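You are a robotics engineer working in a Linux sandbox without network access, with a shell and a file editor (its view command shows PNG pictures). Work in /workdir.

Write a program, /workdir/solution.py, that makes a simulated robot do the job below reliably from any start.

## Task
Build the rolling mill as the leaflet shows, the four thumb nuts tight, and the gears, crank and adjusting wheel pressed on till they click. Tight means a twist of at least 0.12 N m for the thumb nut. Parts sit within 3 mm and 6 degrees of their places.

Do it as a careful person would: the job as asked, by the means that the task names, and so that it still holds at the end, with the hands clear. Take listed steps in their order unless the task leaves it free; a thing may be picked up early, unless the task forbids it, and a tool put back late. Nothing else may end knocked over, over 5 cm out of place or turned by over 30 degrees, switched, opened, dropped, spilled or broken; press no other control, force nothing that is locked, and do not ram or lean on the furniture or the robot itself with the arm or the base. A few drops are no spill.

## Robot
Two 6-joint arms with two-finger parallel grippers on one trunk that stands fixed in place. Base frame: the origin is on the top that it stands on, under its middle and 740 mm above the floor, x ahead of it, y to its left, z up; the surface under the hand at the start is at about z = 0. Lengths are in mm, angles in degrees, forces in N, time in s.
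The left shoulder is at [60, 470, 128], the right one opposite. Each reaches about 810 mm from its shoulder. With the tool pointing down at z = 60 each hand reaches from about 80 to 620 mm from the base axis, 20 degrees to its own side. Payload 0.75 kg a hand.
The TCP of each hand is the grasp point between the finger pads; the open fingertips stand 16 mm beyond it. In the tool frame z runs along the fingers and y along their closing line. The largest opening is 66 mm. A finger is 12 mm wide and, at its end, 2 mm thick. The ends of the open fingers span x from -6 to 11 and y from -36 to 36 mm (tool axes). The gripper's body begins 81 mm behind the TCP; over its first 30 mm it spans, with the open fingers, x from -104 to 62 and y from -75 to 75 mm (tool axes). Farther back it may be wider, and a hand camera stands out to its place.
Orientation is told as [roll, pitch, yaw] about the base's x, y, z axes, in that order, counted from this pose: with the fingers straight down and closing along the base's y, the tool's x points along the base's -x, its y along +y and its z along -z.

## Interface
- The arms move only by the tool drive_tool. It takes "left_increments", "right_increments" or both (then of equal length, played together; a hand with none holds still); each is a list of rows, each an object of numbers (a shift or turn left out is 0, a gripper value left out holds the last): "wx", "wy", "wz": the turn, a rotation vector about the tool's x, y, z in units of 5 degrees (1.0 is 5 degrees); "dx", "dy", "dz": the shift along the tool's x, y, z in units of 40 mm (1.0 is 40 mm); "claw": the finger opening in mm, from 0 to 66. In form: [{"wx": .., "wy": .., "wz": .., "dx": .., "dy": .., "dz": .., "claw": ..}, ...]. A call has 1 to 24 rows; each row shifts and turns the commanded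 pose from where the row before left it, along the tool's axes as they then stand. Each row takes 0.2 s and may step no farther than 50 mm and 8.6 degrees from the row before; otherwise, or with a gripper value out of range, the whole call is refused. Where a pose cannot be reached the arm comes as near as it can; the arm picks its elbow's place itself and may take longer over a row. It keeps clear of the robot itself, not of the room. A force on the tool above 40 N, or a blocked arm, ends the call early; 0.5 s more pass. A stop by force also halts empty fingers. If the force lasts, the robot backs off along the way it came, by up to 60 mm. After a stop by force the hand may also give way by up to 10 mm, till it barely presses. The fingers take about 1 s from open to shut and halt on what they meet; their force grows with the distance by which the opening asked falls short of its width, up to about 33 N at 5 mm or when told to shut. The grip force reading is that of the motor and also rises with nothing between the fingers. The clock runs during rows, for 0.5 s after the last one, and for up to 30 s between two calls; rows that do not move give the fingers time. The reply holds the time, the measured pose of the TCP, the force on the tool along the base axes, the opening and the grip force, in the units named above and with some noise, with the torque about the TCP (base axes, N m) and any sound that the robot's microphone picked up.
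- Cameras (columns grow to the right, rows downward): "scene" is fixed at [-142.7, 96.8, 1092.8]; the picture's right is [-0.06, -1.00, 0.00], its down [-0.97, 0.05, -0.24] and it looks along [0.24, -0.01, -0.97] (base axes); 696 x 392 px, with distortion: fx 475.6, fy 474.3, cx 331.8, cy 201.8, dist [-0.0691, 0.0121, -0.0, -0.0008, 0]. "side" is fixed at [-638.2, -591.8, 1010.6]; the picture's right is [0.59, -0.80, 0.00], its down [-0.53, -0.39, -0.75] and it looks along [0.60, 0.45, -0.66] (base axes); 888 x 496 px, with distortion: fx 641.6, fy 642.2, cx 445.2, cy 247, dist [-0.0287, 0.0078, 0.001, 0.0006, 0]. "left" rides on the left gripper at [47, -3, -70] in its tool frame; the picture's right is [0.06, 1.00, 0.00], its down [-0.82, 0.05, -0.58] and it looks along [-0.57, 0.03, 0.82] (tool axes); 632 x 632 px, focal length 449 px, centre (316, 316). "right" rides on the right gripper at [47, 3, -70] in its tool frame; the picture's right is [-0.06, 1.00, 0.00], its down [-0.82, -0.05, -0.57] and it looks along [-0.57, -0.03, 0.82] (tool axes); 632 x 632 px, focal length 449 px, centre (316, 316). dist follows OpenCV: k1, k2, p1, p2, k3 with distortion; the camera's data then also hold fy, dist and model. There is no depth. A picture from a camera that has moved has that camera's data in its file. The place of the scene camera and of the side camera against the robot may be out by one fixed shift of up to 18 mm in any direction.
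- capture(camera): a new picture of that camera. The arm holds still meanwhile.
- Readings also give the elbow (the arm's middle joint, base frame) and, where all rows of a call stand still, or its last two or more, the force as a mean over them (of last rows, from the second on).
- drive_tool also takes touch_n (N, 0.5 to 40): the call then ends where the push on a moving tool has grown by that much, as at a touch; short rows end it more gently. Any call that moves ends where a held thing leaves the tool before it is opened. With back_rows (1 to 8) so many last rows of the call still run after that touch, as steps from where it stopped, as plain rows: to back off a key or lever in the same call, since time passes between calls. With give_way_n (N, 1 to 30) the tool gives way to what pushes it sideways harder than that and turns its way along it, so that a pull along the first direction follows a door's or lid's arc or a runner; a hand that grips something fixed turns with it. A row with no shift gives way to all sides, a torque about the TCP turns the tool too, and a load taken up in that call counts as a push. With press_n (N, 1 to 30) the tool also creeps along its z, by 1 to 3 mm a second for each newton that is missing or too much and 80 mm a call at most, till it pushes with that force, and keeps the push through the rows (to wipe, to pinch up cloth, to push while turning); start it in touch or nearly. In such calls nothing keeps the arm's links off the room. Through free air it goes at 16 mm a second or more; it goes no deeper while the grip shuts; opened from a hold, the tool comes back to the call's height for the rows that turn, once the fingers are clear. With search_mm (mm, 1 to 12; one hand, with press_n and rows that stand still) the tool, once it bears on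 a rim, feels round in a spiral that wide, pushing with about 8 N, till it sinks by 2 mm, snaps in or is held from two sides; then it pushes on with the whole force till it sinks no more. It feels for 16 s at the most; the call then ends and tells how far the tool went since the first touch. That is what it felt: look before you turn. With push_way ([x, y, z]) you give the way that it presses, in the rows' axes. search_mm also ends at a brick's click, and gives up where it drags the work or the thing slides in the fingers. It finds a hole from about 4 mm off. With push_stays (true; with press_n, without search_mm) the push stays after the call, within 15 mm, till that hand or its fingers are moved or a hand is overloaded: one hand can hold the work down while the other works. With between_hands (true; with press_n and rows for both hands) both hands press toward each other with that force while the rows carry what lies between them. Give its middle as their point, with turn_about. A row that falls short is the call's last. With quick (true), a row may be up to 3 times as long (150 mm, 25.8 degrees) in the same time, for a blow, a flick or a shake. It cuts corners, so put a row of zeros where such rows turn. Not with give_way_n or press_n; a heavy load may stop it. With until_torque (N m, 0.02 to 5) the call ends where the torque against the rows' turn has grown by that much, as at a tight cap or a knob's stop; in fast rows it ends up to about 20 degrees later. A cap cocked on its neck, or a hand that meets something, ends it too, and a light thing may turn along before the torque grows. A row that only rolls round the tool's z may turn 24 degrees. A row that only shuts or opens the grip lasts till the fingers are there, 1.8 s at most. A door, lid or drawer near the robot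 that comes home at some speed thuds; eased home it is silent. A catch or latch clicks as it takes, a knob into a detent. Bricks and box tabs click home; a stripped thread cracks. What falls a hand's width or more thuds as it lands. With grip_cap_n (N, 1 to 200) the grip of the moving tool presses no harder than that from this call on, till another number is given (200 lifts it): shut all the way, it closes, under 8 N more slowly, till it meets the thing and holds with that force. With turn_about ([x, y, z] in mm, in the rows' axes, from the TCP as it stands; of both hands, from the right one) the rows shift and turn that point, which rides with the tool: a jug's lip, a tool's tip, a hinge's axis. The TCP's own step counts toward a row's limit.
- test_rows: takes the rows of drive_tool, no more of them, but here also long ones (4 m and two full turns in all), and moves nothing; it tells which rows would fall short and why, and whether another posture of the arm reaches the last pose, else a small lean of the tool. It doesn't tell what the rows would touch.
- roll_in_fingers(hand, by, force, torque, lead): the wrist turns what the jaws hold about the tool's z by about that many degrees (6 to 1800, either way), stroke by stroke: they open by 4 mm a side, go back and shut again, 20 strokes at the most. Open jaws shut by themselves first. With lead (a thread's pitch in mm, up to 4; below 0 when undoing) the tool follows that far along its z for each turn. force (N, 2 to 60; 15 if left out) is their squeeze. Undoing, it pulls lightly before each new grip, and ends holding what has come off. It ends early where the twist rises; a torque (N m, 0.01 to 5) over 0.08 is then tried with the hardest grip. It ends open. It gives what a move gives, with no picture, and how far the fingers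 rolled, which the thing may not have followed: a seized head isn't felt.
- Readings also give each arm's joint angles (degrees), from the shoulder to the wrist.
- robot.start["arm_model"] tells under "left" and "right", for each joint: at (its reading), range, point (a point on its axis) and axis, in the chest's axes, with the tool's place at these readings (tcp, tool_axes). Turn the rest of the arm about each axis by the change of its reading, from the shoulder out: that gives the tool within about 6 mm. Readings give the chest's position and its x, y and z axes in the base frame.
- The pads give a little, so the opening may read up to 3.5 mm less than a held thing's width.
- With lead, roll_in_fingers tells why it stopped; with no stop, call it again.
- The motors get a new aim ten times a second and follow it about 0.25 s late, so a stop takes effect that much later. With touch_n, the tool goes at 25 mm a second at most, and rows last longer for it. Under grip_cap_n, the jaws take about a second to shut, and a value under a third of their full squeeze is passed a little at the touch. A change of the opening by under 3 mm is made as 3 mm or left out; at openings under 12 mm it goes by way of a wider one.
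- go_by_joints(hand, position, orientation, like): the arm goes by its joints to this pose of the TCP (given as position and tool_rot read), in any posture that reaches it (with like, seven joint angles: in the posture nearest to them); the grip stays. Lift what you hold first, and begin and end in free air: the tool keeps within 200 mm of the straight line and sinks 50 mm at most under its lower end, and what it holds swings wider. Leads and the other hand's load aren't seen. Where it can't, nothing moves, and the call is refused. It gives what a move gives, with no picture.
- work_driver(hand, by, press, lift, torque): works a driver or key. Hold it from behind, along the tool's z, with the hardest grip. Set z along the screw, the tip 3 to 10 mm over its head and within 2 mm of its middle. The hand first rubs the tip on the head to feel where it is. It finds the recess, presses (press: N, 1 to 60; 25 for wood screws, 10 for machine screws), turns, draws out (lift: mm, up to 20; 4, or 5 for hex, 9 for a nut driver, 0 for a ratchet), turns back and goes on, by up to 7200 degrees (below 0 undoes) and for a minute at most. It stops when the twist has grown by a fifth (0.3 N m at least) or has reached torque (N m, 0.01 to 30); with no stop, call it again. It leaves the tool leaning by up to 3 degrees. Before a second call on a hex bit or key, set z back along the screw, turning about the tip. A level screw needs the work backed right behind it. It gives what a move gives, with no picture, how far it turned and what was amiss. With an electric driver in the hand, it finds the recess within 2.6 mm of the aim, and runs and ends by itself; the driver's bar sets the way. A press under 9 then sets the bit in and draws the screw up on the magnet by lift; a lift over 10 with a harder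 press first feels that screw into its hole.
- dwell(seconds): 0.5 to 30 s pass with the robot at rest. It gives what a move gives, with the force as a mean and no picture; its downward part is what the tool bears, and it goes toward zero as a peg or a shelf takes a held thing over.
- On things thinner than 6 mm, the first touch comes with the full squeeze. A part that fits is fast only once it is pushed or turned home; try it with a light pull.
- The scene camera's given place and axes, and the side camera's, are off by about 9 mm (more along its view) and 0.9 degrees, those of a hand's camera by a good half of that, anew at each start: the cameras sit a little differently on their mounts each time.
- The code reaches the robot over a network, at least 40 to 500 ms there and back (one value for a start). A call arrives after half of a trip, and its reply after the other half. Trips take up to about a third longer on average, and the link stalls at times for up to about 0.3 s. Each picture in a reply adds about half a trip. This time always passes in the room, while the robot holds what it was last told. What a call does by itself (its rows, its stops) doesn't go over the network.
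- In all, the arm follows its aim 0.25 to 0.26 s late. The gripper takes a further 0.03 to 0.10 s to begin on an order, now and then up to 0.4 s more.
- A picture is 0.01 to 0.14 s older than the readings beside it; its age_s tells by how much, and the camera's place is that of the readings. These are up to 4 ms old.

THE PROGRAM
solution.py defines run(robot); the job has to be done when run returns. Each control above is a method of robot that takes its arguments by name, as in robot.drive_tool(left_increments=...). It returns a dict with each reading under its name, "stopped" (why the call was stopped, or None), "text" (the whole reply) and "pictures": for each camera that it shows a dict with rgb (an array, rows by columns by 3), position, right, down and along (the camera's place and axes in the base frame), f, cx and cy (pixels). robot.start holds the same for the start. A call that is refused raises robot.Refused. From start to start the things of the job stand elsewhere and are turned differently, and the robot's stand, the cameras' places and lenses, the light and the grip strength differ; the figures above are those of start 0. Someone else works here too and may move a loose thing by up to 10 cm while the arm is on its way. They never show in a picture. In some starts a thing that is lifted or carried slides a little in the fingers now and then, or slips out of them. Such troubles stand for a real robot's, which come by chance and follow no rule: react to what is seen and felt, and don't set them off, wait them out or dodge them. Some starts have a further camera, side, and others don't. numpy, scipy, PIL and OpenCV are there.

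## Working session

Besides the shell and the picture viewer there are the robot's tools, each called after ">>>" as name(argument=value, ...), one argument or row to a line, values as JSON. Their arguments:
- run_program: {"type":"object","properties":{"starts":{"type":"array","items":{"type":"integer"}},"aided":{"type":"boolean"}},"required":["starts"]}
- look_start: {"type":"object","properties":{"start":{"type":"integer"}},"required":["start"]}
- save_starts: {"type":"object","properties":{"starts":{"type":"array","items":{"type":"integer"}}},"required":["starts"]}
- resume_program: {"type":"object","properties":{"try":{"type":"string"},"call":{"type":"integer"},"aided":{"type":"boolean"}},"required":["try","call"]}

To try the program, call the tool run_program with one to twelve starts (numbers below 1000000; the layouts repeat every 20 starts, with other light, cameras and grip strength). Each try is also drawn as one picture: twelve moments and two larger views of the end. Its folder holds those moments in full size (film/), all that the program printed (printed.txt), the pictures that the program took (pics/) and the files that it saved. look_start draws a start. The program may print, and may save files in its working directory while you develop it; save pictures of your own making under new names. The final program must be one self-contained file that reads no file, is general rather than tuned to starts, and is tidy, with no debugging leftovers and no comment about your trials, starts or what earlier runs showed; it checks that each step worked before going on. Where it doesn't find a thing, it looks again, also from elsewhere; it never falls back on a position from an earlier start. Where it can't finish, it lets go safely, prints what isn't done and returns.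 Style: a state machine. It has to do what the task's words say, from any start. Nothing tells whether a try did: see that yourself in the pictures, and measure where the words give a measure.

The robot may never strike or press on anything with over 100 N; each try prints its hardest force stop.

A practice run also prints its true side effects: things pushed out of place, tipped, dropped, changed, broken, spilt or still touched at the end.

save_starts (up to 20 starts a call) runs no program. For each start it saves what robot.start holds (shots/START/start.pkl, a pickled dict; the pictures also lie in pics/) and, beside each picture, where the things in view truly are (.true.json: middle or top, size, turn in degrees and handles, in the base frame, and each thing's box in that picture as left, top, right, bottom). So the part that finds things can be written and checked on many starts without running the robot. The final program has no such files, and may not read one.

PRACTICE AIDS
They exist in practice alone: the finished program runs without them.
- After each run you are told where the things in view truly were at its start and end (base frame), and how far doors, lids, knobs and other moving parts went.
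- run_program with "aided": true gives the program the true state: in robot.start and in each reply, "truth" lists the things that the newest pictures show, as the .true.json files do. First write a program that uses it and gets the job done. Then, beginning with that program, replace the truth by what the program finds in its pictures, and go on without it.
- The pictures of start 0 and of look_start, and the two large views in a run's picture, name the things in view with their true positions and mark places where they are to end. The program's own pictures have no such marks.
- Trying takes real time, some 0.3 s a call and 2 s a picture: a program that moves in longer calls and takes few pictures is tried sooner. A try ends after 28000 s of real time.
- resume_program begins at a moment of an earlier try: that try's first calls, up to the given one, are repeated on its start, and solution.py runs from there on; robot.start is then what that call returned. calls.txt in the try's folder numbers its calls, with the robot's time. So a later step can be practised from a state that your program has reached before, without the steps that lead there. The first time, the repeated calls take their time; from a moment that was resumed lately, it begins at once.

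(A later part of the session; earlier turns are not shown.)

```bash
cd /workdir; cat dev/hooks.py dev/x_run.py dev/build.py dev/ed.py; cat dev/mock.py; cat /tmp/t.py; cat dev/inserts.py; cat dev/offline.py
```

```text
# ======== dev hooks
import time, pickle, traceback, os
cv2.setNumThreads(1); np.set_printoptions(precision=2,suppress=True,linewidth=200)
LOG=open('log.txt','w'); T0=time.time(); DBG=dict(n=0,view=None,truth=None,calls=0,items=[],shots=[])
def log(*a):
    print('[%4d %4.0f]'%(DBG['calls'],time.time()-T0),*a,file=LOG,flush=True)
class Spy:
    def __init__(s,r): s._r=r; s.start=r.start; s.Refused=r.Refused; DBG['truth']=r.start.get('truth')
    def __getattr__(s,n):
        f=getattr(s._r,n)
        def g(**k):
            DBG['calls']+=1
            r=f(**k)
            if r.get('truth'): DBG['truth']=r['truth']
            extra=[l for l in r['text'].splitlines() if not l.startswith(('t:','left_','right_','chest','left joints','right joints','truth'))]
            if extra and n!='capture': log('  <%s>'%n,' | '.join(extra)[:400])
            DBG['last']=r
            return r
        return g
def flush_view():
    v=DBG['view']
    if v is None: return
    im=cv2.resize((255*(v.rgb/255.)**.7).astype(np.uint8),None,fx=1.5,fy=1.5,interpolation=cv2.INTER_CUBIC)
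    for c in cv2.findContours(v.blind,cv2.RETR_LIST,cv2.CHAIN_APPROX_SIMPLE)[0]: cv2.polylines(im,[(c*1.5).astype(np.int32)],True,(0,80,255),1)
    for px,t in DBG['items']:
        for u,k in zip(px,t):
            q=(u+.5)*1.5-.5; cv2.circle(im,(int(q[0]*8),int(q[1]*8)),5,(0,255,0) if k>.5 else (255,0,255),-1,cv2.LINE_8,3)
    cv2.imwrite('v%04d.jpg'%v.call,im[::-1,::-1,::-1],[1,88]); DBG['items']=[]; DBG['view']=None
def mark(v,shape,pose):
    P,A,rows=v.visible(shape,pose)
    if len(P):
        px,n,_,_=v.linearise(pose,P,A); DBG['items'].append((px,v.match(px,n,shape.table[rows,13],.8)[1]))
def wrap(cls,name):
    def deco(fn):
        old=getattr(cls,name); setattr(cls,name,lambda *a,**k: fn(old,*a,**k)); return fn
    return deco
@wrap(Hand,'view')
def _(old,self,*a):
    flush_view(); v=old(self,*a); v.call=DBG['calls']; DBG['view']=v; return v
@wrap(View,'locate')
def _(old,self,shape,prior,doubt):
    f=old(self,shape,prior,doubt); DBG.setdefault('fits',[]).append((f,prior)); return f
@wrap(Bench,'sight')
def _(old,self,view,hand,thing,*a,**k):
    DBG['fits']=[]; r=old(self,view,hand,thing,*a,**k); fs=DBG['fits']; (f,prior),more=fs[0],''
    if len(fs)>1:
        more='alt %.2f'%fs[1][0].score
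        if fs[1][0].seen>100 and fs[1][0].score>max(f.score+2.6/np.sqrt(fs[1][0].seen),thing.kind.least-.1): more='STRAYED (narrow %.2f)'%f.score; f=fs[1][0]
    if r is not None: mark(view,thing.kind.shape,f.pose); log('   sight',hand.side[0],thing.kind.name,r,'%.2f %4.0f'%(f.score,f.seen),to_twist(inverse(prior)@f.pose),more)
    return r
@wrap(Bench,'place')
def _(old,self,hand,t,fit,*a,**k):
    mark(DBG['view'],t.kind.shape,fit.pose); old(self,hand,t,fit,*a,**k)
    log('   admit',t.kind.name,'%.2f %4.0f'%(fit.score,fit.seen),t.pose[:3,3],'%.1f'%heading(t.pose))
@wrap(Hand,'roll')
def _(old,self,*a,**k):
    r=old(self,*a,**k); m=DBG['m']
    log('   roll claw 0 -> %.0f'%self.rolled,'T %.2f'%self.twist,'w',self.width,'F',self.felt,'tips',tips(m),'nut %.1f'%m.off_seat()[2],'t',DBG['last']['t']); return r
def tips(m): return apply(inverse(m.bench.frame.pose@m.seat)@m.hand.tool.pose,np.array([PAD,0,FINGERTIP])).round(1)
@wrap(Hand,'bear')
def _(old,self,f,*a):
    old(self,f,*a); m=DBG['m']; log('   bear %.0f'%np.linalg.norm(f),'F',self.felt,m.off_seat() if m.seat is not None else '')
@wrap(Hand,'creep')
def _(old,self,goals,*a,**k):
    r=old(self,goals,*a,**k)
    if goals:
        w=np.eye(4) if self.held is None else self.held.local
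        log('   creep',self.side[0],len(goals),'off',to_twist(inverse(goals[-1]@w)@self.tool.pose@w).round(1))
    return r
@wrap(Bench,'travel')
def _(old,self,hand,goal,*a,**k):
    r=old(self,hand,goal,*a,**k); log('   travel',hand.side[0],goal[:3,3],'off',to_twist(inverse(goal)@hand.tool.pose),'q',hand.joints.read.round(0)); return r
def dev_run(robot,main):
    try: main(Spy(robot))
    except Exception:
        log(traceback.format_exc()); print(traceback.format_exc()[-900:])
    finally: flush_view(); print('real %.0f s, %d calls'%(time.time()-T0,DBG['calls']))
@wrap(Hand,'drive')
def _(old,self,*a,**k):
    try: return old(self,*a,**k)
    finally:
        r=DBG['last']; ARM.append((DBG['calls'],self.side,DBG.get('state'),self.held.kind.name if self.held else None,self.wanted+self.lead+self.slack-self.sag(self.wanted),self.joints.read,np.sign(self.slack),self.wanted,r.get(self.side+'_wrist_force'),r.get(self.side+'_wrist_torque'),self.lead))
        if DBG.get('feeding'): log('     feed lag',to_twist(inverse(self.pose_at(self.wanted)@self.held.local)@self.tool.pose@self.held.local).round(1) if self.held else '','dq',(self.wanted-self.joints.read).round(1),'F',r.get(self.side+'_wrist_force'))
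ARM=[]
@wrap(Hand,'feed')
def _(old,self,goal,*a,**k):
    DBG['feeding']=1
    try: r=old(self,goal,*a,**k)
    finally: DBG['feeding']=0
    return r
@wrap(Hand,'grip')
def _(old,self,w):
    old(self,w); m=DBG['m']; log('   grip',w,'->',self.width,DBG['last'].get(self.side+'_gripper_force'),tips(m) if DBG.get('state') in('lift','regrip') else '')
import io, sys, types, base64, zlib
def _shared():
    d={n:v for n,v in globals().items() if isinstance(v,(Kind,type))}
    return d
def save_state(m,name):
    ids={id(v):n for n,v in _shared().items() if isinstance(v,Kind)}
    objs=[]; index={}
    class P(pickle.Pickler):
        def persistent_id(s,o):
            if id(o) in ids: return ('g',ids[id(o)])
            if isinstance(o,Shape): return ('tray',[k for k in TRAY_RIMS if TRAY_RIMS[k] is o][0].name)
            if isinstance(o,Grip): return ('grip',o.pose,o.width,o.righting)
            if isinstance(o,Spy): return ('robot',)
            if isinstance(o,(Assembly,Bench,Belief,Node,Hand,Step)):
                if id(o) not in index: index[id(o)]=len(objs); objs.append(o)
                return ('o',index[id(o)],type(o).__name__)
    blobs=[]; index[id(m)]=0; objs.append(m)
    while len(blobs)<len(objs):
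        f=io.BytesIO(); P(f).dump({k:v for k,v in vars(objs[len(blobs)]).items() if k not in('fixtures',)}); blobs.append(f.getvalue())
    open('s%04d_%s.bin'%(DBG['calls'],name),'wb').write(zlib.compress(pickle.dumps((name,blobs))))
def load_state(robot,data):
    name,blobs=pickle.loads(zlib.decompress(base64.b64decode(data))); fresh=Assembly(robot); objs={0:fresh}
    class U(pickle.Unpickler):
        def persistent_load(s,p):
            if p[0]=='g': return globals()[p[1]]
            if p[0]=='tray': return [s for k,s in TRAY_RIMS.items() if k.name==p[1]][0]
            if p[0]=='grip': return Grip(*p[1:])
            if p[0]=='robot': return robot
            if p[1] not in objs: c=globals()[p[2]]; objs[p[1]]=c.__new__(c)
            return objs[p[1]]
    like={Assembly:dict(vars(fresh),surveyed=True),Bench:dict(vars(fresh.bench)),Hand:dict(vars(fresh.bench.hands['left']),adrift=False,mounted=True),Thing:dict(vars(Thing(Belief(),NUT)))}
    for i,b in enumerate(blobs):
        d=U(io.BytesIO(b)).load(); vars(objs[i]).update({**like.get(type(objs[i]),{}),**d})
    if isinstance(fresh.grip,np.ndarray): fresh.grip=Grip(fresh.grip,HOLDS[fresh.part.kind].width if fresh.part else 0)
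    new=leaflet(); rest=[s for s in fresh.steps if s.manner=='rest']; n=len(fresh.steps)-len(rest)
    fresh.steps=[handover(s.side) for s in rest]+new[len(new)-n:]
    return fresh,getattr(fresh,name)
STATES='survey search choose reach grasp set_upright carry align insert turn_over wriggle shift_grip press screw stroke lift regrip tighten release check finish recover put_down give_up'.split()
def _state(name):
    old=getattr(Assembly,name)
    def f(m):
        DBG['state']=name; extra=''
        if name in('choose','carry','align','insert','screw','press','recover','search','reach'): save_state(m,name)
        if m.part is not None and m.part.parent is m.hand.tool: extra='inhand %s'%to_twist(m.part.local@m.grip.pose)
        if m.part is not None and m.seat is not None and name in('insert','screw','press','release','choose'): extra+=' off seat %s'%m.off_seat()
        if name not in('stroke','lift','regrip'): log('==',name,m.step.kind.name if m.steps else '',extra)
        try: return old(m)
        except Exception as e:
            log('SETBACK',name,m.step.kind.name if m.steps else '',repr(e))
            if DBG.get('halt') and DBG['halt'](m): print('halted',name,e); return None
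            raise
    f.__name__=name; setattr(Assembly,name,f)
for _n in STATES: _state(_n)
def machine(robot,prepare=None):
    if 'STATE' in globals(): m,st=load_state(robot,STATE); DBG['calls']=STATE_CALL
    else: m=Assembly(robot); st=m.survey
    DBG['m']=m
    if prepare: st=prepare(m) or st
    try: m.run(st)
    finally: pickle.dump(ARM,open('arm.pkl','wb'))
def _centre(kind,pose):
    return apply(pose,{YOKE:16*Z,PLAIN:14.7*X,GROOVED:6.3*X,NUT:7*Z,GEAR:7*Z,BEARING:10*Z,PRESSURE:10.5*Z,SPACER:16.5*Z}.get(kind,0*Z))
def versus(kind,pose):
    c=_centre(kind,pose); ts=[t for t in DBG['truth'] or [] if t['name']==kind.name]
    s='at %s tilt %.0f head %.0f'%(c.round(0),tilt_of(pose),heading(pose))
    if ts:
        t=min(ts,key=lambda t:np.linalg.norm(c-t['centre'])); s+=' TRUE off %s tilt %s'%((c-t['centre']).round(0),t.get('tilt'))
    return s
_agree=agree
def agree(views,kind,pose):
    fs=_agree(views,kind,pose)
    if fs: DBG['agreed'].append(fs)
    return fs
@wrap(Bench,'examine')
def _(old,self,first,hand,kind,guess):
    log('  examine',kind.name,versus(kind,guess)); DBG['agreed']=[]; n=len(self.things); old(self,first,hand,kind,guess)
    ranked=sorted(DBG['agreed'],key=lambda fs:-sum(f.merit for f in fs))
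    for p in distinct(kind,[fs[-1].pose for fs in ranked],3,3):
        fs=[fs for fs in ranked if fs[-1].pose is p][0]
        log('   hyp m%.0f'%sum(f.merit for f in fs),' '.join('%.2f/%.0f'%(f.score,f.seen) for f in fs),versus(kind,p))
    if ranked and DBG['view'] is not None: mark(DBG['view'],kind.shape,ranked[0][-1].pose)
    log('  EXAMINED',kind.name,'admitted' if len(self.things)>n else 'refused')
@wrap(Bench,'forget')
def _(old,self,t):
    if t in self.things: log('  forget',t.kind.name,t.pose[:3,3])
    old(self,t)
@wrap(Bench,'find_trays')
def _(old,self,v):
    n=len(self.trays); old(self,v)
    if len(self.trays)>n: log('   tray found')
@wrap(Assembly,'best_pick')
def _(old,m,hand):
    r=old(m,hand)
    if r and r[0].fallen:
        p,g=r; T=p.pose@g.pose
        log('  PICK',p.kind.name,'righting' if g.righting else 'normal','w',g.width,'lean %.0f cam %.2f'%(180-tilt_of(T),T[2,0]),'risk %.0f'%m.risk(hand,p,g),'awk %.0f'%m.awkwardness(hand,[T],g.width+14,p),'rest tilt %.0f'%tilt_of(best_rest(p.kind,g.pose)[1]) if g.righting else '')
    return r
def run(robot): dev_run(robot,machine)
"""build.py [dev files...] [runs/X/sNNNN_state.bin]: src/* (+ dev hooks) -> solution.py"""
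import glob,sys,base64,os
s=''.join(open(f).read().rstrip()+'\n\n\n' for f in sorted(glob.glob('/workdir/src/*.py')))
for f in sys.argv[1:]:
    if f.endswith('.bin'): s+='STATE=%r\nSTATE_CALL=%d\n'%(base64.b64encode(open(f,'rb').read()),int(os.path.basename(f)[1:5]))
    else: s+=open('/workdir/dev/'+f).read()+'\n\n'
open('/workdir/solution.py','w').write(s.rstrip()+'\n')
print(len(s.splitlines()),'lines')
def sub(f,a,b):
    import glob
    f=glob.glob('/workdir/src/'+f+'*')[0] if f[:2].isdigit() else '/workdir/'+f
    s=open(f).read(); assert s.count(a)==1,(f,s.count(a),a); open(f,'w').write(s.replace(a,b))
"""dry run on a kinematic mock: reach, clearance and code errors on all layouts"""
import glob,json,sys,time
exec(''.join(open(f).read()+'\n\n' for f in sorted(glob.glob('/workdir/src/*.py'))))
np.set_printoptions(precision=1,suppress=True,linewidth=200)
import pickle
DBG={'last':{'t':0,'left_wrist_force':0,'right_wrist_force':0}}
def log(*a): pass
NAMES={k.name:k for k in STOCK}
def layout(n):
    seen={}
    for f in sorted(glob.glob(f'/workdir/shots/{n}/pics/*.true.json')):
        for t in json.load(open(f))['things']: seen[(t['name'],tuple(t['centre']))]=t
    out=[]; gears=[]
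    for t in seen.values():
        x,y,_=t['centre']
        if t['name']=='mill frame': out.append((FRAME,shift(x,y,0)@turn(Z,t['yaw'])))
        else:
            k=NAMES[t['name']]; yaw=t['yaw']
            if k in(PLAIN,GROOVED): yaw=(yaw%90)-180 if (yaw%90)>45 else (yaw%90)-90; T=shift(x,y,22)@turn(Z,yaw)@shift(-15 if k is PLAIN else -6)
            else: T=shift(x,y,6)@turn(Z,yaw)
            out.append((k,T))
            if k is GEAR: gears.append(T)
    g=max(gears,key=lambda T:T[1,3]); ref=inverse(shift(154.1,-167.4,6)@turn(Z,-96.5))
    out+=[(CRANK,g@ref@shift(91.1,-174.5,6)@turn(Z,-96.5)),(WHEEL,g@ref@shift(134.5,-304.3,6))]
    return out
class Robot:
    Refused=type('Refused',(Exception,),{})
    def __init__(s,n): s.start=pickle.load(open(f'/workdir/shots/{n}/start.pkl','rb')); s.n=0
    def reply(s,text=''):
        s.n+=1; r={'stopped':None,'text':text+'heard: click'}
        for side,h in s.m.bench.hands.items():
            q=h.wanted; T=h.joints.place(q)
            r[side+'_joint angles']=np.insert(q,2,0); r[side+'_position']=T[:3,3]; r[side+'_tool_rot']=Rotation.from_matrix((T@DOWNWARD)[:3,:3]).as_euler('xyz',degrees=True)
            r[side+'_wrist_force']=r[side+'_wrist_torque']=[0,0,0]; r[side+'_grip_width']=s.w.get(side,66)
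        return r
    w={}
    def drive_tool(s,**k):
        for side in('left','right'):
            for row in k.get(side+'_increments',[]):
                if 'claw' in row: s.w[side]=row['claw'] or HOLDS[s.m.part.kind].width
        return s.reply()
    def dwell(s,**k): return s.reply()
    def go_by_joints(s,**k): return s.reply()
    def roll_in_fingers(s,**k): return s.reply('the twist rose tight')
Bench.view=lambda s,h,shot=None:None
Hand.photo=lambda s:(None,None)
Bench.sight=lambda s,*a,**k:True
old_route=Bench.route
def route(s,hand,goal,claw=None):
    p=old_route(s,hand,goal,claw); c=s.clearances(hand,p,hand.hull()); e=s.clearances(hand,[hand.wanted,p[-1]],hand.hull()).min(0)
    short=np.minimum(e-1,MARGIN)-c.min(0)
    if c.min()<7: NOTES.append('route %s %s col%d gap %.0f (ends %.0f)'%(M.state,M.step.kind.name[:6] if M.steps else '',c.min(0).argmin(),c.min(),e[c.min(0).argmin()]))
    return p
Bench.route=route
if __name__=='__main__':
  verbose='-v' in sys.argv
  for n in [int(a) for a in sys.argv[1:] if a!='-v'] or range(20):
    r=Robot(n); M=r.m=Assembly(r); b=M.bench; NOTES=[]; t0=time.time(); M.state='park'
    for k,T in layout(n): b.things.append(Thing(b.belief,k)); b.things[-1].local=T
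    b.frame=[t for t in b.things if t.kind is FRAME][0]
    for h in b.hands.values(): b.park(h)
    M.hand=b.hands['left']; st=M.choose; minq3=180
    while st:
        M.state=st.__name__; h=M.hand; minq3=min(minq3,h.wanted[2])
        if M.state in('grasp','release','screw'):
            c=b.clearances(h,[h.wanted],h.hull(HOLDS[M.part.kind].width+(14 if M.state=='grasp' else 10))[:len(BODY)+36],M.part)[0]
            c[1]+=6
            if verbose: print(' ',M.state,M.step.kind.name,h.side,'q',h.wanted.round(0),'gap %.1f col %d'%(c.min(),c.argmin()),'body %.0f'%b.clearances(h,[h.wanted],BODY)[0].min())
            elif c.min()<(-2.5 if M.state=='release' else 2) or c[2:5].min()<7: NOTES.append('%s %s gap %.1f col%d'%(M.state,M.step.kind.name[:6],c.min(),c.argmin()))
        if M.state=='grasp' and M.part.kind in(GEAR,CRANK,WHEEL): NOTES.append('%s%.0f'%(M.part.kind.name[0],np.degrees(np.arccos(-M.grip.pose[2,2]))))
        if M.state=='insert' and M.step.manner=='press' and M.part.kind is not WHEEL: NOTES.append('q45 %.0f %.0f'%tuple(h.wanted[3:5]))
        if M.state=='insert' and M.part.kind.period==180: NOTES.append('y%.0f'%abs(heading(M.seat)))
        if M.state=='stroke':
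            sw=tuple(map(int,M.sweep(h)))
            if sw!=(-160,160) or h.rolled>-100: NOTES.append('sweep %s from %.0f'%(sw,h.rolled))
            M.part.local=M.seat; M.fast=True; st=M.release
        if M.state=='insert' and M.step.manner=='screw': h.glide(M.before_seat(7)); st=M.screw
        try: st=st()
        except Setback as e: NOTES.append('SETBACK %s %s %s'%(M.state,M.step.kind.name,e)); break
    print(n,b.frame.pose[:2,3],'%.0f'%heading(b.frame.pose),'calls',r.n,'q3 %.0f'%minq3,'%.0fs'%(time.time()-t0),NOTES,flush=True)
exec(open('/workdir/dev/offline.py').read())
np.set_printoptions(precision=0,suppress=True,linewidth=200)
log=print
m=state('/workdir/runs/035_start87/s1345_search.bin'); b=m.bench; h=m.hand
print(b.last_lost, h.wanted, h.joints.local)
h.wanted=h.posture(raised(h.tool.pose,8),h.joints.read)
spot=b.lookouts()[0]
for swing,distance in itertools.product([0,40,-40,80,-80],(270,330)):
    pose=viewpoint(spot,distance,b.bearing(h,spot)+swing,-22)
    if b.crowding(h,pose)==0: break
print(swing,distance,pose[:3,3],h.posture(pose))
p=b.route(h,pose); c=b.clearances(h,p,h.hull())
for q,cc in zip(p,c): print(q,h.pose_at(q)[:3,3],cc[:5],cc[5:].min().round())
import re,sys,glob,numpy as np
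pat=sys.argv[1]; kinds=sys.argv[2].split(','); onlybad='-b' in sys.argv
def vec(s): return np.array([float(x) for x in s.split()])
for f in sorted(glob.glob(f'runs/{pat}*/log.txt')):
    L=open(f).read().splitlines(); i=0
    for i,l in enumerate(L):
        m=re.search(r'\[ *(\d+).*== insert (.*) inhand \[(.*)\] off seat \[(.*)\]',l)
        if not m or not any(k in m[2] for k in kinds): continue
        ih,off=vec(m[3]),vec(m[4]); lags=[]; out=[]
        for k in L[i+1:]:
            a=re.search(r'feed lag \[(.*?)\].* F \[(.*)\]',k)
            if a and not out: lags.append((vec(a[1]),np.linalg.norm(vec(a[2].replace(',',' '))))); continue
            a=re.search(r'== (\w+) ',k)
            if 'SETBACK' in k: out.append('SET:'+k.split("Setback(")[-1][5:45]); continue
            if 'heard' in k: out.append('SNAP')
            if a:
                b=re.search(r'inhand \[(.*?)\]',k); c=re.search(r'off seat \[(.*?)\]',k)
                if a[1] in('choose','insert','carry','put_down','search','screw','set_upright') and a[1]!='screw' and out: break
                out.append(a[1]+(' p%.0f'%vec(b[1])[4] if b and not any(' p' in o for o in out) else '')+(' z%.1f'%vec(c[1])[2] if c else ''))
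                if a[1]=='screw': break
        s=' '.join(out)
        if onlybad and 'SET' not in s and 'wriggle' not in s: continue
        print(f[14:16],m[1],m[2][:7],'off %4.1f %4.1f %4.1f p%.0f'%(*off[:3],ih[4]),'| lag xy',*('%.1f,%.1f'%tuple(l[0][:2]) for l in lags[:3]),'z',*('%.0f'%l[0][2] for l in lags[-6:]),'F%.0f'%lags[-1][1] if lags else '','|',s.replace('check','').replace('recover',''))
"""offline: load a saved state of a run.  from offline import *"""
import glob,pickle,base64,json,os
os.chdir('/tmp')
exec(''.join(open(f).read()+'\n\n' for f in sorted(glob.glob('/workdir/src/*.py'))))
exec(open('/workdir/dev/hooks.py').read())
class R: start=pickle.load(open('/workdir/shots/0/start.pkl','rb')); Refused=Exception
def state(f): return load_state(R,base64.b64encode(open(f,'rb').read()))[0]
def pic(f):
    d=json.load(open(f[:-4]+'.json')); d['rgb']=cv2.imread(f)[...,::-1].copy(); return d
def captures(run):
    """call number -> picture file, for the captures of a (resumed) run"""
    calls=[int(l.split()[0]) for l in open(run+'/calls.txt') if 'capture' in l]
    pics=sorted(glob.glob(run+'/pics/*.png'),key=lambda f:int(os.path.basename(f).split('_')[0]))
    return dict(zip(calls[::-1],pics[::-1]))
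def reading(h,p,like=None):
    pose=shift(*p['position']); pose[:3,:3]=Rotation.from_matrix(np.column_stack([p[w] for w in('right','down','along')])).as_matrix()
    return h.joints.nearest(pose@inverse(turn(Z,h.joints.sign*LENS_SKEW)@LENS),h.joints.read if like is None else like)
def merged(bench):
    s=Shape(1.7); 
    for t in bench.things:
        if t is bench.frame or (t.built_in and t.kind not in(NUT,GEAR)):
            T=inverse(bench.frame.pose)@t.pose; a=t.kind.shape.table.copy()
            a[:,:3]=apply(T,a[:,:3]); a[:,3:6]=a[:,3:6]@T[:3,:3].T; a[:,6:9]=a[:,6:9]@T[:3,:3].T; a[:,12]+=0 if not s.runs else s.runs[-1][:,12].max()+1
            s.runs.append(a)
    return s
```

```bash
cd /workdir; python3 dev/inserts.py 035 gear,crank,wheel | cut -c1-230
```

```text
82 1253 gear off -0.0  0.1 31.9 p1 | lag xy -0.4,-0.3 -0.2,-0.3 1.1,-0.1 z 0 2 2 F15 | SET:gear is not seen in the fingers')  p1
82 1312 gear off  0.2  0.3 31.3 p1 | lag xy 0.9,0.4 1.4,0.7 z 1 4 F14 | wriggle p1 SET:gear sticks on its shaft') 
82 1349 gear off  0.2  0.6 31.2 p-2 | lag xy 0.3,1.0 1.7,1.7 z 1 4 F16 | wriggle p-2 SET:gear sticks on its shaft') 
82 1371 gear off -0.7  0.3 32.5 p-2 | lag xy 0.1,-0.1 z -0 F15 | wriggle p-3
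82 1376 gear off -1.2 -1.6 23.3 p-3 | lag xy -1.3,-1.4 -1.5,-1.7 -1.3,-1.7 z 0 1 4 F28 | wriggle p-5
82 1382 gear off -1.2 -1.5 12.2 p-5 | lag xy -0.9,-1.5 -1.3,-1.6 -1.2,-1.7 z -1 -0 -0 -1 F5 | shift_grip p-5 press z0.7 SNAP release z-0.4 
82 1431 gear off -0.2  0.1 15.1 p-1 | lag xy -0.7,-0.3 -0.1,-0.1 z 1 2 F13 | wriggle p-4
82 1439 gear off  0.5 -0.3  7.4 p-4 | lag xy 0.5,-0.4 0.7,-0.2 z 2 4 F21 | shift_grip p-5 press z6.5 SET:gear does not click') 
82 1507 gear off -0.5  0.8 13.9 p-0 | lag xy -0.8,0.7 -1.4,0.1 -1.5,0.1 z -0 -0 0 1 2 F11 | shift_grip p-1 press z1.4 SNAP release z0.7 
82 1558 crank off -0.2  0.3 17.8 p-2 | lag xy -1.6,-0.0 -1.3,-0.2 z 0 1 F14 | wriggle p-3
82 1564 crank off -1.1 -0.7  9.3 p-3 | lag xy -0.9,-0.6 z 2 F21 | wriggle p-4 SET:crank sticks on its shaft') 
82 1584 crank off  0.6 -0.6 18.6 p-5 | lag xy 0.8,0.7 1.3,0.9 3.5,1.4 z 1 3 5 F23 | SET:crank is not seen in the fingers')  p-5
82 1622 crank off  0.9 -3.5 17.0 p-7 | lag xy 1.1,0.8 1.2,0.1 1.4,-0.1 z 1 0 4 F18 | wriggle p-8 SET:crank sticks on its shaft') 
82 1696 crank off -0.6  0.1 18.2 p1 | lag xy -0.1,0.0 0.7,-0.2 z 1 3 F15 | wriggle p-1
82 1702 crank off -0.9  0.2  8.9 p-1 | lag xy -0.8,0.2 z 1 F15 | wriggle p-1 SET:crank sticks on its shaft') 
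82 1738 crank off -0.0 -0.9 17.4 p0 | lag xy -0.1,-0.0 z 2 F14 | wriggle p-1
82 1744 crank off -1.8  0.5  8.7 p-1 | lag xy -1.7,0.8 -1.7,0.7 -1.8,0.7 z -1 -0 3 F23 | press p-1 z2.5 SNAP release z2.7 
82 1778 adjusti off  0.5  0.6 13.8 p1 | lag xy 0.4,-1.0 0.2,-0.9 -0.9,-0.4 z 6 6 6 9 11 14 F9 | press p1 z1.4 SNAP release z1.1 
86 1067 gear off -0.3  0.3 31.8 p0 | lag xy 0.1,0.4 0.3,0.8 1.4,-0.2 z -0 1 4 13 F25 | wriggle p-18
86 1075 gear off  2.1 -0.6 17.8 p-18 | lag xy 2.2,-0.5 2.3,-0.5 2.3,-0.4 z 2 4 9 15 F27 | wriggle p-21
86 1083 gear off  0.9 -0.2  9.3 p-21 | lag xy 1.1,-0.2 1.0,-0.2 1.0,-0.5 z 1 3 4 4 4 F11 | shift_grip p-21 press z1.9 SNAP release z0.3 
86 1134 gear off -0.9 -0.2 15.5 p0 | lag xy -0.2,-0.1 0.1,-0.3 0.3,-0.5 z -0 0 -1 2 4 4 F11 | shift_grip p-0 press z1.2 SNAP release z0.0 
86 1187 crank off  0.1  1.0 18.1 p-1 | lag xy 0.8,0.6 0.8,0.8 1.2,1.1 z 0 3 7 12 F19 | wriggle p-10
86 1197 crank off  1.2  0.1  9.3 p-10 | lag xy 1.2,0.2 1.4,0.2 1.4,0.3 z 2 5 8 F23 | wriggle p-20 SET:crank sticks on its shaft') 
86 1227 crank off  0.1  0.3 17.4 p-21 | lag xy 0.9,0.0 1.5,-0.2 1.1,-0.3 z 0 2 1 6 F20 | wriggle p-21 SET:crank sticks on its shaft') 
86 1258 crank off -0.2  0.2 17.8 p-21 | lag xy 0.4,-0.1 0.9,-0.4 0.9,-0.6 z 1 1 1 5 7 F21 | wriggle p-21 SET:crank sticks on its shaft') 
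86 1323 crank off  0.1  0.1 18.2 p-1 | lag xy 0.1,0.2 0.1,0.2 0.4,0.3 z 2 2 6 11 F18 | wriggle p-10
86 1333 crank off  1.6 -0.1  9.3 p-10 | lag xy 1.5,-0.1 1.5,-0.0 1.4,0.1 z 2 5 8 F18 | wriggle p-12 SET:crank sticks on its shaft') 
86 1353 crank off  0.3 -0.0 17.8 p-16 | lag xy 1.0,-0.1 1.1,-0.1 1.3,-0.3 z 1 2 5 9 F20 | wriggle p-28 SET:crank sticks on its shaft') 
89 1033 gear off  0.3  0.5 31.7 p1 | lag xy -0.0,-0.4 0.3,0.3 -0.1,0.8 z 0 0 -1 -0 -1 F6 | shift_grip p0 press z0.5 SNAP release z-1.8 
89 1083 gear off -0.2  0.6 14.2 p0 | lag xy 0.3,0.6 -0.4,0.6 -0.5,0.5 z -0 -0 0 0 0 F8 | shift_grip p0 press z0.7 SNAP release z-1.4 
89 1133 crank off -0.5 -0.1 18.0 p-0 | lag xy -0.3,0.0 -0.6,0.3 -0.9,0.4 z 0 -0 -0 1 3 F19 | press p1 z2.3 SNAP release z0.3 
89 1170 adjusti off -0.8  0.0 11.4 p1 | lag xy -0.4,-0.2 -0.4,-0.3 -0.5,0.2 z 3 6 5 6 9 11 F12 | press p1 z1.3 SNAP release z-0.1 
91 1052 gear off  0.6 -0.4 31.8 p1 | lag xy -0.1,-0.2 -0.8,0.4 -0.8,0.5 z 0 1 1 -1 -0 F5 | shift_grip p0 press z0.6 SNAP release z-1.0 
91 1104 gear off -0.5  0.0 15.2 p-2 | lag xy 0.2,0.4 -0.1,0.4 -0.2,0.4 z -0 0 0 2 1 F10 | shift_grip p-2 press z1.0 SNAP release z-0.3 
91 1154 crank off  0.0  0.9 18.0 p-1 | lag xy -1.0,0.3 -1.1,0.2 -1.1,0.8 z -0 1 1 2 4 7 F18 | press p-1 z2.9 SNAP release z1.3 
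91 1210 adjusti off  0.9 -0.2 15.1 p0 | lag xy 0.8,0.6 0.7,0.9 0.2,1.2 z 0 0 4 2 2 F14 | press p0 z1.5 SNAP release z0.1 
93 1110 gear off -0.7  0.1 31.1 p-0 | lag xy -1.5,0.7 -1.4,1.1 -1.6,-0.1 z 0 2 2 1 2 1 F6 | shift_grip p0 press z0.9 SNAP release z-1.3 
93 1185 gear off -0.5  0.4 15.1 p0 | lag xy -0.2,-0.0 0.5,0.2 -0.1,0.3 z 1 1 1 2 2 F7 | shift_grip p-0 press z0.2 SNAP release z-1.3 
93 1229 crank off -1.0  0.0 18.6 p-0 | lag xy -0.3,1.1 0.7,1.1 0.6,1.4 z 0 0 5 11 F21 | wriggle p-2
93 1237 crank off  1.3  1.3  7.5 p-2 | lag xy 1.4,1.3 1.4,1.6 1.2,1.6 z 2 5 7 F17 | wriggle p-3
93 1248 crank off  1.0  1.4  5.3 p-3 | lag xy 1.1,1.5 0.9,1.6 1.0,1.7 z 2 5 7 F17 | wriggle p-4
93 1257 crank off  0.2  1.7 -0.1 p-4 | lag xy 0.2,1.8 z 3 F13 | press p-3 z1.9 SNAP release z-2.6 
93 1290 adjusti off -0.6  0.6 14.1 p-0 | lag xy -0.0,0.3 0.1,0.1 -0.6,0.0 z 2 4 3 4 3 5 F11 | press p-0 z1.1 SNAP release z0.1 
94 1073 gear off -0.2  0.8 31.4 p0 | lag xy -0.6,-0.1 -0.4,-0.0 -0.4,0.0 z 0 1 0 1 1 2 F6 | shift_grip p-0 press z1.0 SNAP release z-0.1 
94 1126 gear off  0.4 -0.1 14.9 p-0 | lag xy -0.8,0.2 -0.1,-0.1 -0.2,-0.1 z 0 1 0 1 2 F12 | shift_grip p-1 press z1.5 SNAP release z0.2 
94 1181 crank off  0.7  0.3 18.1 p1 | lag xy 0.6,0.0 0.5,0.6 0.7,1.2 z -0 2 7 F15 | wriggle p1
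94 1188 crank off -0.5 -0.2  9.1 p1 | lag xy -0.3,0.2 -0.5,0.2 -0.5,0.7 z 1 0 2 5 7 F20 | press p1 z2.9 SNAP release z1.9 
94 1227 adjusti off -0.5  0.0 13.3 p-0 | lag xy -0.4,0.2 -0.3,0.1 -0.0,0.8 z 1 1 4 6 8 11 F7 | press p0 z1.4 SNAP release z0.2 
96 1121 gear off -0.5  0.2 31.3 p1 | lag xy -0.2,0.7 0.4,0.5 0.9,0.4 z -0 0 0 0 1 2 F8 | shift_grip p1 press z0.7 SNAP release z-2.0 
96 1172 gear off -0.8 -0.1 14.6 p-0 | lag xy 0.9,-0.3 0.8,0.8 1.3,0.4 z 0 1 3 6 F18 | wriggle p-1
96 1180 gear off  2.5 -0.1  5.8 p-1 | lag xy 2.5,0.0 2.4,0.2 z 2 5 F16 | wriggle p-2 SET:gear sticks on its shaft') 
96 1211 gear off  0.2  0.9 15.6 p-22 | lag xy -0.4,0.5 -0.4,0.7 -0.4,1.2 z 0 2 6 F18 | wriggle p-22
96 1217 gear off -1.6  0.2  6.2 p-22 | lag xy -1.5,0.2 -1.3,0.4 -1.4,0.5 z -1 1 4 F17 | wriggle p-23
96 1225 gear off -1.1  0.6  2.6 p-23 | lag xy -1.1,0.6 -1.1,0.7 -1.1,0.5 z 2 5 6 F23 | shift_grip p-21 press z2.0 SNAP release z1.1 
96 1301 crank off -0.6  0.7 17.6 p-2 | lag xy 0.3,-0.2 0.7,0.7 0.9,1.0 z -0 1 6 12 F27 | wriggle p-2
96 1309 crank off -0.4  0.5  3.3 p-2 | lag xy -0.3,0.6 -0.4,0.5 -0.4,0.6 z -1 0 3 5 F20 | press p-2 z2.5 SNAP release z-0.5 
96 1373 adjusti off  0.7  0.6 13.5 p1 | lag xy -0.3,0.5 -1.2,0.1 -0.7,-0.2 z -2 1 3 6 8 11 F13 | press p1 z1.5 SNAP release z0.2 
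97 1206 gear off  0.6  0.5 31.8 p0 | lag xy -0.0,-0.3 0.6,-0.4 0.3,-0.5 z 0 -0 0 -1 0 2 F19 | shift_grip p0 press z0.8 SNAP release z-0.4 
97 1264 gear off  0.7 -0.4 14.1 p0 | lag xy 1.1,-0.9 0.7,0.0 -0.1,0.2 z 1 1 1 2 2 F6 | shift_grip p0 press z0.0 SNAP release z-1.4 
97 1312 crank off  0.1 -0.4 17.2 p0 | lag xy 0.0,0.1 -0.5,0.4 -0.3,0.1 z 1 1 1 2 4 F15 | press p1 z2.2 SNAP release z0.5 
97 1359 adjusti off -1.0 -0.2 16.9 p0 | lag xy -0.5,-0.4 -0.5,-0.5 -0.4,-0.5 z 1 3 6 8 11 13 F11 | press p0 z1.3 SNAP release z0.5 
99 1082 gear off  0.6 -0.4 31.8 p-0 | lag xy -0.3,-0.4 -0.5,-0.5 -0.0,-0.5 z 1 1 0 0 1 1 F4 | shift_grip p-0 press z0.6 SNAP release z-1.6 
99 1134 gear off -0.9 -0.1 15.1 p0 | lag xy 0.5,-0.6 0.9,-0.6 0.4,-0.7 z 0 -0 0 1 1 F4 | shift_grip p-0 press z0.9 SNAP release z-1.8 
99 1201 crank off  0.9  0.5 16.6 p1 | lag xy 2.3,-0.3 2.1,-0.1 3.3,0.4 z 0 2 6 F14 | wriggle p-7
99 1210 crank off  1.7 -0.6  8.8 p-7 | lag xy 1.8,-0.6 z 2 F15 | wriggle p-21
99 1215 crank off  1.7  0.5  4.0 p-21 | lag xy 1.7,0.5 1.7,0.4 z 2 5 F20 | wriggle p-29
99 1220 crank off -1.2  0.1  1.4 p-29 | lag xy -0.7,0.2 -0.5,0.2 z 0 2 F15 | press p-29 z2.6 SNAP release z0.3 
99 1255 adjusti off -0.1 -0.3 14.1 p0 | lag xy 1.0,1.7 0.2,1.6 -0.6,-0.3 z 5 6 5 8 10 12 F11 | press p0 z1.3 SNAP release z-0.1 
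```

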